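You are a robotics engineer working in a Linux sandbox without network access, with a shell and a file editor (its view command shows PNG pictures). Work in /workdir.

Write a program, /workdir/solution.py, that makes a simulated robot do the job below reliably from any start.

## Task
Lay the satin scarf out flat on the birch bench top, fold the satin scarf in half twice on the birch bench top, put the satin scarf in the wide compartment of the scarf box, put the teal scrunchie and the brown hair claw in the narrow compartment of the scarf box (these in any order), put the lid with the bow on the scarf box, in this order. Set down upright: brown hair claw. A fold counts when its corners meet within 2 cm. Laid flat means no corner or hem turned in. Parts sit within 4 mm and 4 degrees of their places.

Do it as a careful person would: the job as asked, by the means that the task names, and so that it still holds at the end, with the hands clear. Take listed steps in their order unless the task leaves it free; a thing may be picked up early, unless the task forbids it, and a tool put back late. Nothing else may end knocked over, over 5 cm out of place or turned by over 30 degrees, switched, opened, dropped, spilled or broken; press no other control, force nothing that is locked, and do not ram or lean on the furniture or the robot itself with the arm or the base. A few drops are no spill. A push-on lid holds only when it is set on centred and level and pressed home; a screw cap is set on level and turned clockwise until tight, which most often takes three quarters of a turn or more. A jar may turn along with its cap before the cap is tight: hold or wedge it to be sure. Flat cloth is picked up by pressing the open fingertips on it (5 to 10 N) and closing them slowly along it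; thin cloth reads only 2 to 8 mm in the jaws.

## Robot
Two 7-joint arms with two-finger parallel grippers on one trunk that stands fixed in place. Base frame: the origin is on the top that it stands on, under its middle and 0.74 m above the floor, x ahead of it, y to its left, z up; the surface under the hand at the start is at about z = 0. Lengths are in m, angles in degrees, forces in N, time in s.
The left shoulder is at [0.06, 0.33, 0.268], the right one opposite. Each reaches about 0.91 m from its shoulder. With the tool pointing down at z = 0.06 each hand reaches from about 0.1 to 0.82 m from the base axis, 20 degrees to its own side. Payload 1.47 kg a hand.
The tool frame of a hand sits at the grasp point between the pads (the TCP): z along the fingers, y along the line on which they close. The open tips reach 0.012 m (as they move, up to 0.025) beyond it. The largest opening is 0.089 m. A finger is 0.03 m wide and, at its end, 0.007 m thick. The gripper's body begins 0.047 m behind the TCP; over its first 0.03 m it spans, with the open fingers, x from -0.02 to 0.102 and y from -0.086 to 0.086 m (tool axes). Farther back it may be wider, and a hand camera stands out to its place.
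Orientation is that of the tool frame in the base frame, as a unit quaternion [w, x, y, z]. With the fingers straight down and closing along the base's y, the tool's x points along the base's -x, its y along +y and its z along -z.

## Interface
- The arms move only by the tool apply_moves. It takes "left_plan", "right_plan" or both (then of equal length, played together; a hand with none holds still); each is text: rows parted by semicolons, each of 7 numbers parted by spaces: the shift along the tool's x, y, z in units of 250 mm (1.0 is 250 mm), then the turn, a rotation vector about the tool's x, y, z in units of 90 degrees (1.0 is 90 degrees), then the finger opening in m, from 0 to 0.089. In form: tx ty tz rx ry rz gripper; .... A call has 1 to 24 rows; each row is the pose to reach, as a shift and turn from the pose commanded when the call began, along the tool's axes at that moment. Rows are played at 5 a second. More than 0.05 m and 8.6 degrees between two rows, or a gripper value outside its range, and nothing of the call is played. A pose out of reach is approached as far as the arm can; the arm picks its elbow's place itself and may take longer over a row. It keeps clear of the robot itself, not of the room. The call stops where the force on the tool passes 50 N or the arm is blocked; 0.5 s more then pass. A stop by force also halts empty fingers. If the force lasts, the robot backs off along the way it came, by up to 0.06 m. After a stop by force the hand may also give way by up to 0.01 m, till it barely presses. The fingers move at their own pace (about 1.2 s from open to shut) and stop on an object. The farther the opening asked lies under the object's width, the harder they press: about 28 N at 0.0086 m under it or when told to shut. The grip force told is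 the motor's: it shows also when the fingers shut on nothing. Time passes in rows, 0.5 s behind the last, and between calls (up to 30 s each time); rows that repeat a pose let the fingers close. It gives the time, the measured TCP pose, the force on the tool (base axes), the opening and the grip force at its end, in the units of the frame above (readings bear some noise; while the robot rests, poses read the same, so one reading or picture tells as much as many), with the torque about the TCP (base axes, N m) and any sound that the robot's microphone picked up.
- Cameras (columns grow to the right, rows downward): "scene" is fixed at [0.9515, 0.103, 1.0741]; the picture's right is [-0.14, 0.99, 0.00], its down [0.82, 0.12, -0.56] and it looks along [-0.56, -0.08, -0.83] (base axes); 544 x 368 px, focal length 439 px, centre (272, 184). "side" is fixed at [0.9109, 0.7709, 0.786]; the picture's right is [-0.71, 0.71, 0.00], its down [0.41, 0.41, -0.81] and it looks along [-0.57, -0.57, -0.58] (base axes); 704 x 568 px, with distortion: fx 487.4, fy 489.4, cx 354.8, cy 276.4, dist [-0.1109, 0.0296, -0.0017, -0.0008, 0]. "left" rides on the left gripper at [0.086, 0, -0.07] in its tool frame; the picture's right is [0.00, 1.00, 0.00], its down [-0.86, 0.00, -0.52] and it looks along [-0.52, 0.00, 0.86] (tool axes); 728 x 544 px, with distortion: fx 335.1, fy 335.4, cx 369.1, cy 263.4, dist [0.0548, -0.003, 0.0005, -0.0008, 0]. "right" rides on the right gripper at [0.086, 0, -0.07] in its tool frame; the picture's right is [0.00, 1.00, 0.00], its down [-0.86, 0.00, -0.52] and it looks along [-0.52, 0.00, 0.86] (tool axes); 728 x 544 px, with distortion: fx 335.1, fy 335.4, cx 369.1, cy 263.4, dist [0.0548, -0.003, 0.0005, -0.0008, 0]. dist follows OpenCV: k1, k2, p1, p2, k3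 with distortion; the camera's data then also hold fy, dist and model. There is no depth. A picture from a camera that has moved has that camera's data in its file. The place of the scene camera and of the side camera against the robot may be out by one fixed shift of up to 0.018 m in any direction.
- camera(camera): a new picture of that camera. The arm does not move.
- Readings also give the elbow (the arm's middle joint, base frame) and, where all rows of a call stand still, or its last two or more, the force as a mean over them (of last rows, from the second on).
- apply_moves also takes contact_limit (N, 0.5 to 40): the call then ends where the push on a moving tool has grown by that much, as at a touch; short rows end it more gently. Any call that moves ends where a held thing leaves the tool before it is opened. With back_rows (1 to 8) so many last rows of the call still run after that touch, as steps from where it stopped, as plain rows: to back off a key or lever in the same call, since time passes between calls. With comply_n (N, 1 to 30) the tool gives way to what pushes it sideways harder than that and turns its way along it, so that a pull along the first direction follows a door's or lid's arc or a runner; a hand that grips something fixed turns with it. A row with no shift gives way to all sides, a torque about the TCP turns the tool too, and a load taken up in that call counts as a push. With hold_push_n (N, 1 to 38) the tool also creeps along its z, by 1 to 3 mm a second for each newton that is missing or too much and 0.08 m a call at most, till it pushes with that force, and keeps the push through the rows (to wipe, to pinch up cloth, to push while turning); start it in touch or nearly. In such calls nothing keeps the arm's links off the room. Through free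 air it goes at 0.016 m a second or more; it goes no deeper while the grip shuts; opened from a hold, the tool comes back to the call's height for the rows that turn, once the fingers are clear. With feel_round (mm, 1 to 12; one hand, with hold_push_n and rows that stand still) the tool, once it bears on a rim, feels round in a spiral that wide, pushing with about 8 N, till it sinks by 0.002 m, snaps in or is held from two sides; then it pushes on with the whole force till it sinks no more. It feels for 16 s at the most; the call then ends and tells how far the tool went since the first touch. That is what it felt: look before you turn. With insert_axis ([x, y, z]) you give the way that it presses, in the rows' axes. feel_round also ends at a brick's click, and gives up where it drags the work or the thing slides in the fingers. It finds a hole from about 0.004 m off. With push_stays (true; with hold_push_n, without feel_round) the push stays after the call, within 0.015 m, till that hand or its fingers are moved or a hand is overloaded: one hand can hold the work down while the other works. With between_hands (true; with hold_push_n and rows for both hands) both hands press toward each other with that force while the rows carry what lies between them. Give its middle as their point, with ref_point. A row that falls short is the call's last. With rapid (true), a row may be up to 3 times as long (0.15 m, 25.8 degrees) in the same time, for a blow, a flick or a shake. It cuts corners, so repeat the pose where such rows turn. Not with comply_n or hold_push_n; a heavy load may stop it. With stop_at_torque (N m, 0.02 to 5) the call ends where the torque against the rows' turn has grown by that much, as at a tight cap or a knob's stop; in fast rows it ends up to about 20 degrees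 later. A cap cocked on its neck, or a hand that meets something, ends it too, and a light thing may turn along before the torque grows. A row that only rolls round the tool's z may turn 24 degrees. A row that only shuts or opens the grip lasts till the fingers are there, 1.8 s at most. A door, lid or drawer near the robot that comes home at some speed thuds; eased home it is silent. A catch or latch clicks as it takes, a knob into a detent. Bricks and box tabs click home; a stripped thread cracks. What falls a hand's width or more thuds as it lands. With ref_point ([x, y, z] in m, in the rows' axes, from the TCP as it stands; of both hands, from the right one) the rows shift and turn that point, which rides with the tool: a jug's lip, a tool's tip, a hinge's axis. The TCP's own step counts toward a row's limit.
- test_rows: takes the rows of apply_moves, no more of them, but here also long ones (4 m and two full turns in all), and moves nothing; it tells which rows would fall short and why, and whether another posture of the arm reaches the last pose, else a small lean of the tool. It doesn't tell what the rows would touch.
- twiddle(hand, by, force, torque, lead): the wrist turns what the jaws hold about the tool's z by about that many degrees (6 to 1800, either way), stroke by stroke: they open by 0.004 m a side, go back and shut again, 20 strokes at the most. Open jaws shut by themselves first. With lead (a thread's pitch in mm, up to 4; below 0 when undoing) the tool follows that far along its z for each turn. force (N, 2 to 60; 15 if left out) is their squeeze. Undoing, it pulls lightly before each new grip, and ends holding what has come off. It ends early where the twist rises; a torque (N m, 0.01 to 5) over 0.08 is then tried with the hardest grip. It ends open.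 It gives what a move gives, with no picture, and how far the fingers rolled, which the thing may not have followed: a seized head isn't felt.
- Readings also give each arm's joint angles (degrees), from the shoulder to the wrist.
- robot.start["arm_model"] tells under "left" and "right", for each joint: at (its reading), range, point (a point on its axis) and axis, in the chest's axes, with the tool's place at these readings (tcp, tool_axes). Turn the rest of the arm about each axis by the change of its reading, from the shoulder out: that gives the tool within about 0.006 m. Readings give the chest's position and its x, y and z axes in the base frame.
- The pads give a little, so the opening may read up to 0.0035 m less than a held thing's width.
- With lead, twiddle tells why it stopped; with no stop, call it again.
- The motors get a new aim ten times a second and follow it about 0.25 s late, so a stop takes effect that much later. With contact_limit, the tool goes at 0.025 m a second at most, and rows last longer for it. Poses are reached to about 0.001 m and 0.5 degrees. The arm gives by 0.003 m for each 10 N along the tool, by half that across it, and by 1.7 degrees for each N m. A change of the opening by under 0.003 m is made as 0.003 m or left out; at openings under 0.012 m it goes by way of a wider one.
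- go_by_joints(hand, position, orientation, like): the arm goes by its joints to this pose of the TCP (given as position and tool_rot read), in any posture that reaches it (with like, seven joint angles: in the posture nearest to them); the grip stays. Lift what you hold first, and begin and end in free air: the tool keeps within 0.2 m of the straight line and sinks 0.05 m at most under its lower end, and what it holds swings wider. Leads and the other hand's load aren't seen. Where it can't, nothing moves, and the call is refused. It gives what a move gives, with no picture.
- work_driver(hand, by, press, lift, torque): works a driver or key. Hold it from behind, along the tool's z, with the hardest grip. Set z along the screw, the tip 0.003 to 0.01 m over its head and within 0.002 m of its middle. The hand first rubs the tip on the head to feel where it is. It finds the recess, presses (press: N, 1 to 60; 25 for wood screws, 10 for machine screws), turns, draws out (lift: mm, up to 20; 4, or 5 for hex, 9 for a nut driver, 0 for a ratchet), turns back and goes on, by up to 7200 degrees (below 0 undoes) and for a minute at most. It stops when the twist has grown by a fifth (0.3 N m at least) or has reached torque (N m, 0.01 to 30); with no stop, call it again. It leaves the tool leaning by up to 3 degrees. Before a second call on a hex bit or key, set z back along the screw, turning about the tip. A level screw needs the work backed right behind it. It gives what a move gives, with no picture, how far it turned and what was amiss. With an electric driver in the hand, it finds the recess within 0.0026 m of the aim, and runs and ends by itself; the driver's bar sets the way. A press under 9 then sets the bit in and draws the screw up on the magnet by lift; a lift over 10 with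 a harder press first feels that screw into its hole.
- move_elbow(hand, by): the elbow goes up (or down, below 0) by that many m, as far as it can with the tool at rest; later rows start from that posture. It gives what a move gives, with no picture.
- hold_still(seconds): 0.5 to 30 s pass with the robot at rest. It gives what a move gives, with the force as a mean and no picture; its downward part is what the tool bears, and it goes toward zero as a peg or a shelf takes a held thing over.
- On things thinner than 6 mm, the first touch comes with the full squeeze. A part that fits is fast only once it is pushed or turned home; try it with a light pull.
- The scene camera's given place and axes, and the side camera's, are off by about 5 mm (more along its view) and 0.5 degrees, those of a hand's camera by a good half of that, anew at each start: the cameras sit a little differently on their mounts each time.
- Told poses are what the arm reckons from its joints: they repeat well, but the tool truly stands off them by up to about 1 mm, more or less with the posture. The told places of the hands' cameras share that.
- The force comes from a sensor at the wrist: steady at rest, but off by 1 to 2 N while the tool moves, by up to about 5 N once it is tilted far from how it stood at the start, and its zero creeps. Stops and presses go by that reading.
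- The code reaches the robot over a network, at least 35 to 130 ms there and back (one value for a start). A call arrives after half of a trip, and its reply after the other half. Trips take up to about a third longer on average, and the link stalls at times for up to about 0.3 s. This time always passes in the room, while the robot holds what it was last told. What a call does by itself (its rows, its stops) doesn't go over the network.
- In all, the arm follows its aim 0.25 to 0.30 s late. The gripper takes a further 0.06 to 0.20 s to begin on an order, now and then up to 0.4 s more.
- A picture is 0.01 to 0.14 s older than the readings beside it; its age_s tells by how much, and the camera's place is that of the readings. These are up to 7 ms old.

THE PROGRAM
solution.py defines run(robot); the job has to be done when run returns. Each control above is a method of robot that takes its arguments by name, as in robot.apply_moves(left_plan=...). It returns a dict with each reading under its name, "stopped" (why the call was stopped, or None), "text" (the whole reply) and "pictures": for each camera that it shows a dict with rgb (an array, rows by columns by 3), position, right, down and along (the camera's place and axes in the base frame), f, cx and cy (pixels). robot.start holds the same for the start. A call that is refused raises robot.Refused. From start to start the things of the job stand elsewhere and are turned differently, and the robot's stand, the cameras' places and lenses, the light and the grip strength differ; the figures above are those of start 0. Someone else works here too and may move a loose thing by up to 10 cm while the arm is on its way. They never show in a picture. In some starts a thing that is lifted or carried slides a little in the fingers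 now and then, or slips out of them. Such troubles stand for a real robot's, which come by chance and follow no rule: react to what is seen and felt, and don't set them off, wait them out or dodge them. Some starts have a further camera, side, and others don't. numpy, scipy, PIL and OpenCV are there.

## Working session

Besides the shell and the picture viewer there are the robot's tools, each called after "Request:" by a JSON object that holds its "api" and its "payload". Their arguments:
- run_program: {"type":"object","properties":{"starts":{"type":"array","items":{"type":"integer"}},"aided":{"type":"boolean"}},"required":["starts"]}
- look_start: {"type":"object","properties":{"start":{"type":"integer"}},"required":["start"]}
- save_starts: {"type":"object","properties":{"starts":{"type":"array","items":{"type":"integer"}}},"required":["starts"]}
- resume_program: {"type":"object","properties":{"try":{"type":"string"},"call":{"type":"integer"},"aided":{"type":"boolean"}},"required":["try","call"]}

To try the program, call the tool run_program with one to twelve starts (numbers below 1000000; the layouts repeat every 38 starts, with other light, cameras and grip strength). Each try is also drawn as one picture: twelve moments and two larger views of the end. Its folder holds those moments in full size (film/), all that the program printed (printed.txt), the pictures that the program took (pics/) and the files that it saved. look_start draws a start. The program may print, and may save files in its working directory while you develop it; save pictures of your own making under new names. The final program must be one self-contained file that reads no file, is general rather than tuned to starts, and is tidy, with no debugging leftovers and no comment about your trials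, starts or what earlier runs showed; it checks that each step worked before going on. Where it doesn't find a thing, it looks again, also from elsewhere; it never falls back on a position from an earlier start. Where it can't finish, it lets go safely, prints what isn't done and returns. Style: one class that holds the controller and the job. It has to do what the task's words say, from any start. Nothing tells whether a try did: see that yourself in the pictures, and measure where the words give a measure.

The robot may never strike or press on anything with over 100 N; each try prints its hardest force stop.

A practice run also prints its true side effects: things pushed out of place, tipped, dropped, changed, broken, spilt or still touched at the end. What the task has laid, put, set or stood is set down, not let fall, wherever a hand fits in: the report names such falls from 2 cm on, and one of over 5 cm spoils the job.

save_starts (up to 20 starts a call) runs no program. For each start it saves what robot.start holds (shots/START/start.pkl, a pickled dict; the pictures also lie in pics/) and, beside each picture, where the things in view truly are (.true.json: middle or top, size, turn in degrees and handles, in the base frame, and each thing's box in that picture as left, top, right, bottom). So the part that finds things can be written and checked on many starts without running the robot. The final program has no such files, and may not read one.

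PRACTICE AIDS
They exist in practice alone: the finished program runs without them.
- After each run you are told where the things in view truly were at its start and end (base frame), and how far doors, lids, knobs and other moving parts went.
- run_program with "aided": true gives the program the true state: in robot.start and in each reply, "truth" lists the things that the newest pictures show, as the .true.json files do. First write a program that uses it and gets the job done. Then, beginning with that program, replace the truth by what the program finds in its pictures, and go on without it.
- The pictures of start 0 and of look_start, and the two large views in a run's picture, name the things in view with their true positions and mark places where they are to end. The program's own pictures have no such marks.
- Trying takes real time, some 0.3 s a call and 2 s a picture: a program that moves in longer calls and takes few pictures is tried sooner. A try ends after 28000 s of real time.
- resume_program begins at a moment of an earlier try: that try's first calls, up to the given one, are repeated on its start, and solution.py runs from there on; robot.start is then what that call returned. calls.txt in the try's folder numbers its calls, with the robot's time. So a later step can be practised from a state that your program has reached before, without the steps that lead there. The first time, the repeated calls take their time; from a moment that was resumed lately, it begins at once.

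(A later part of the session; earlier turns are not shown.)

View /tmp/ab.png

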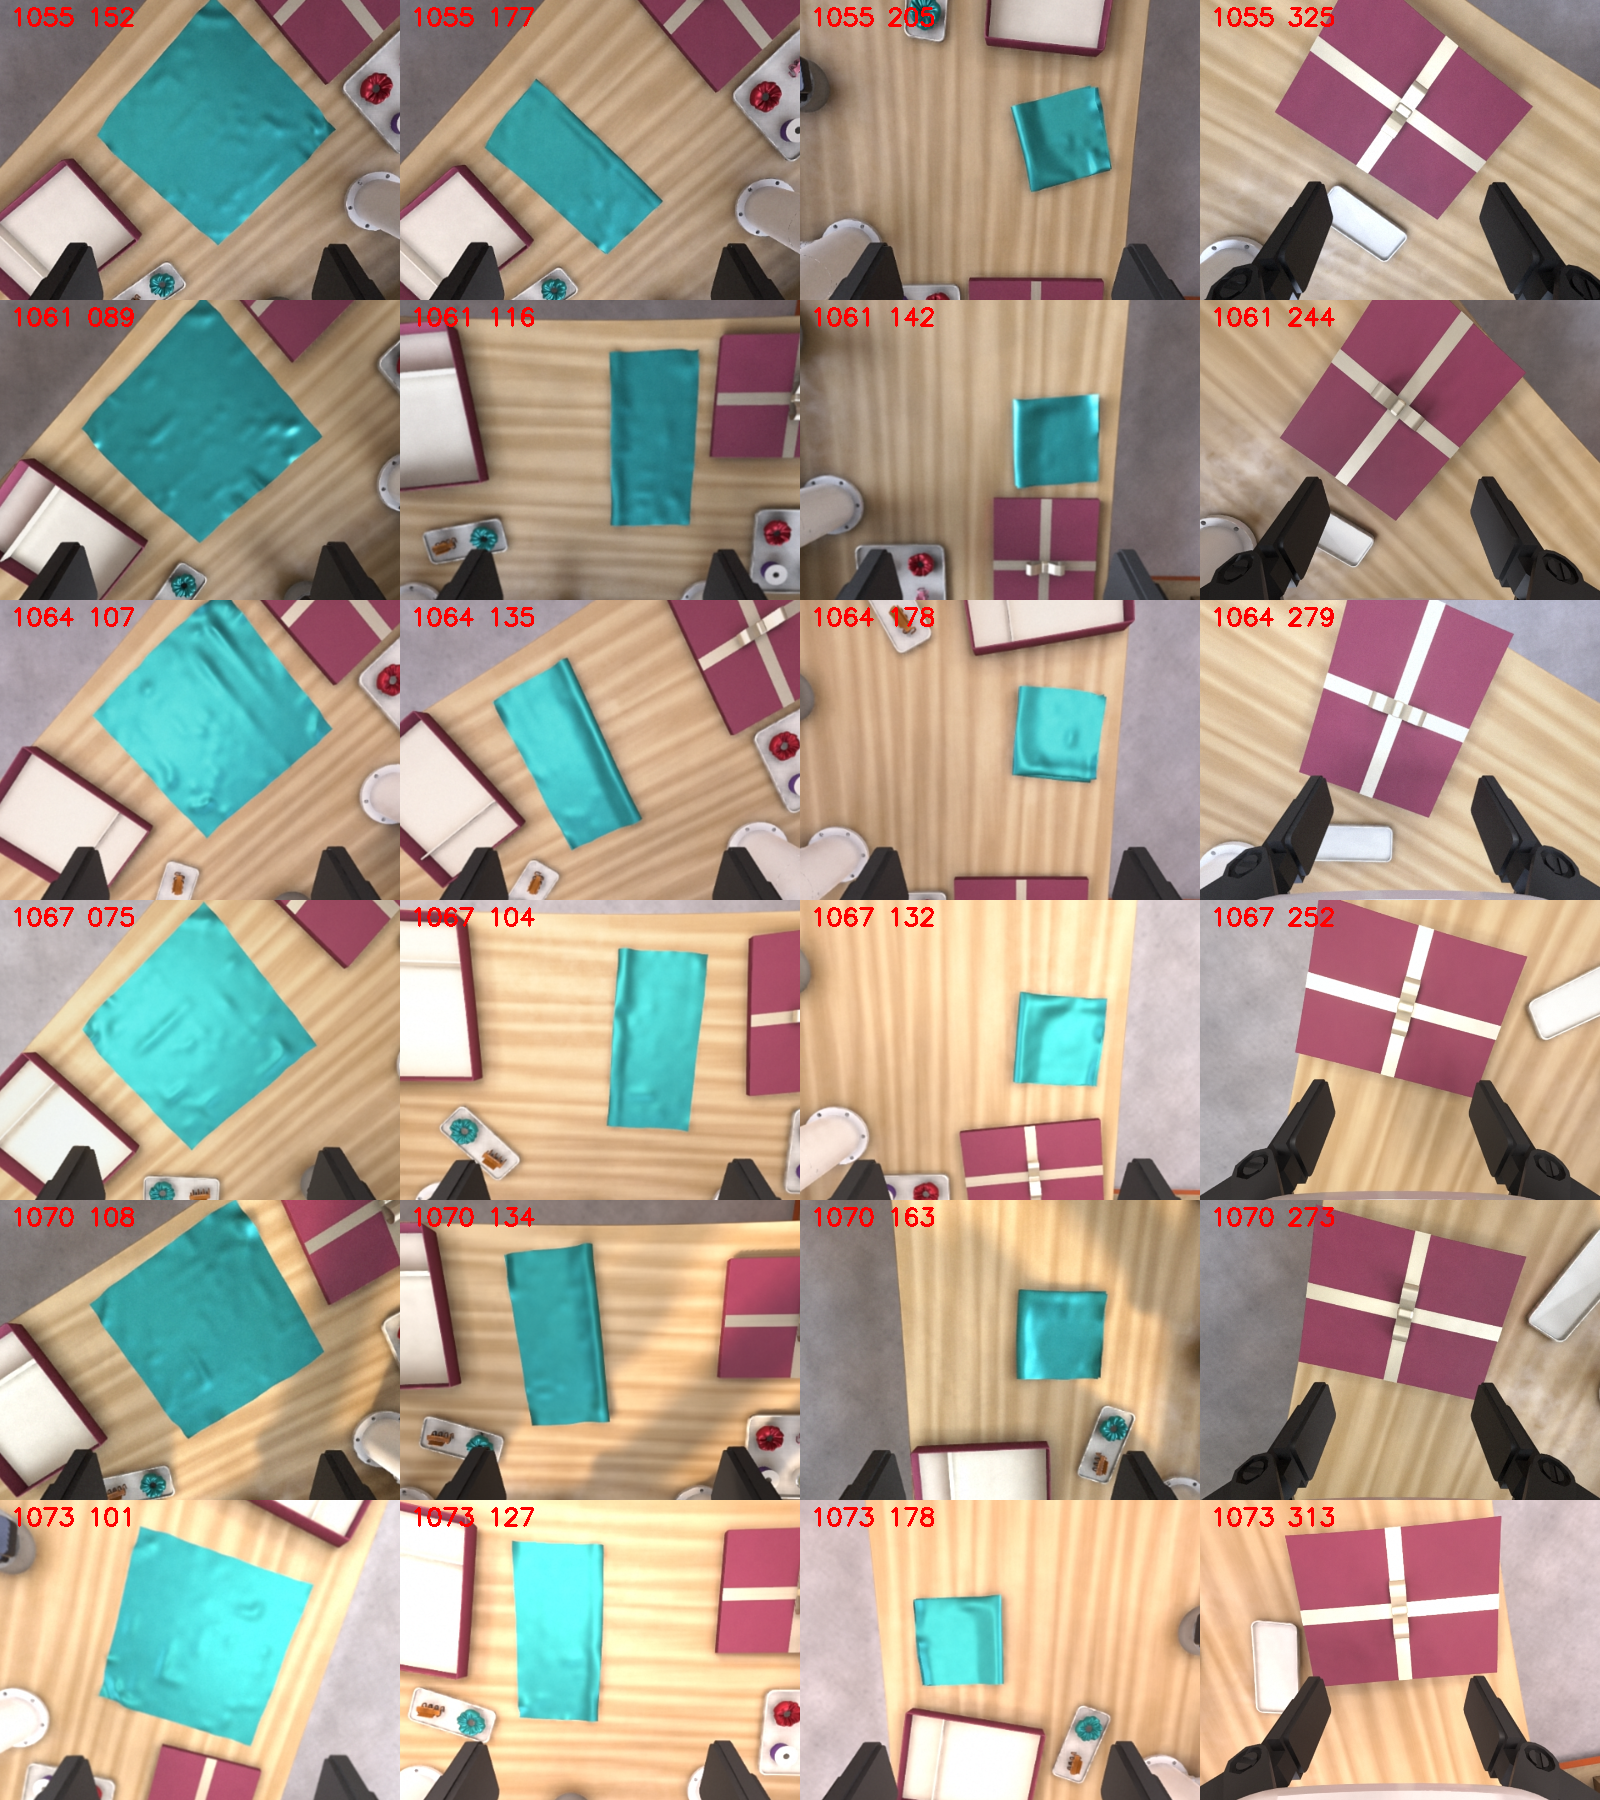

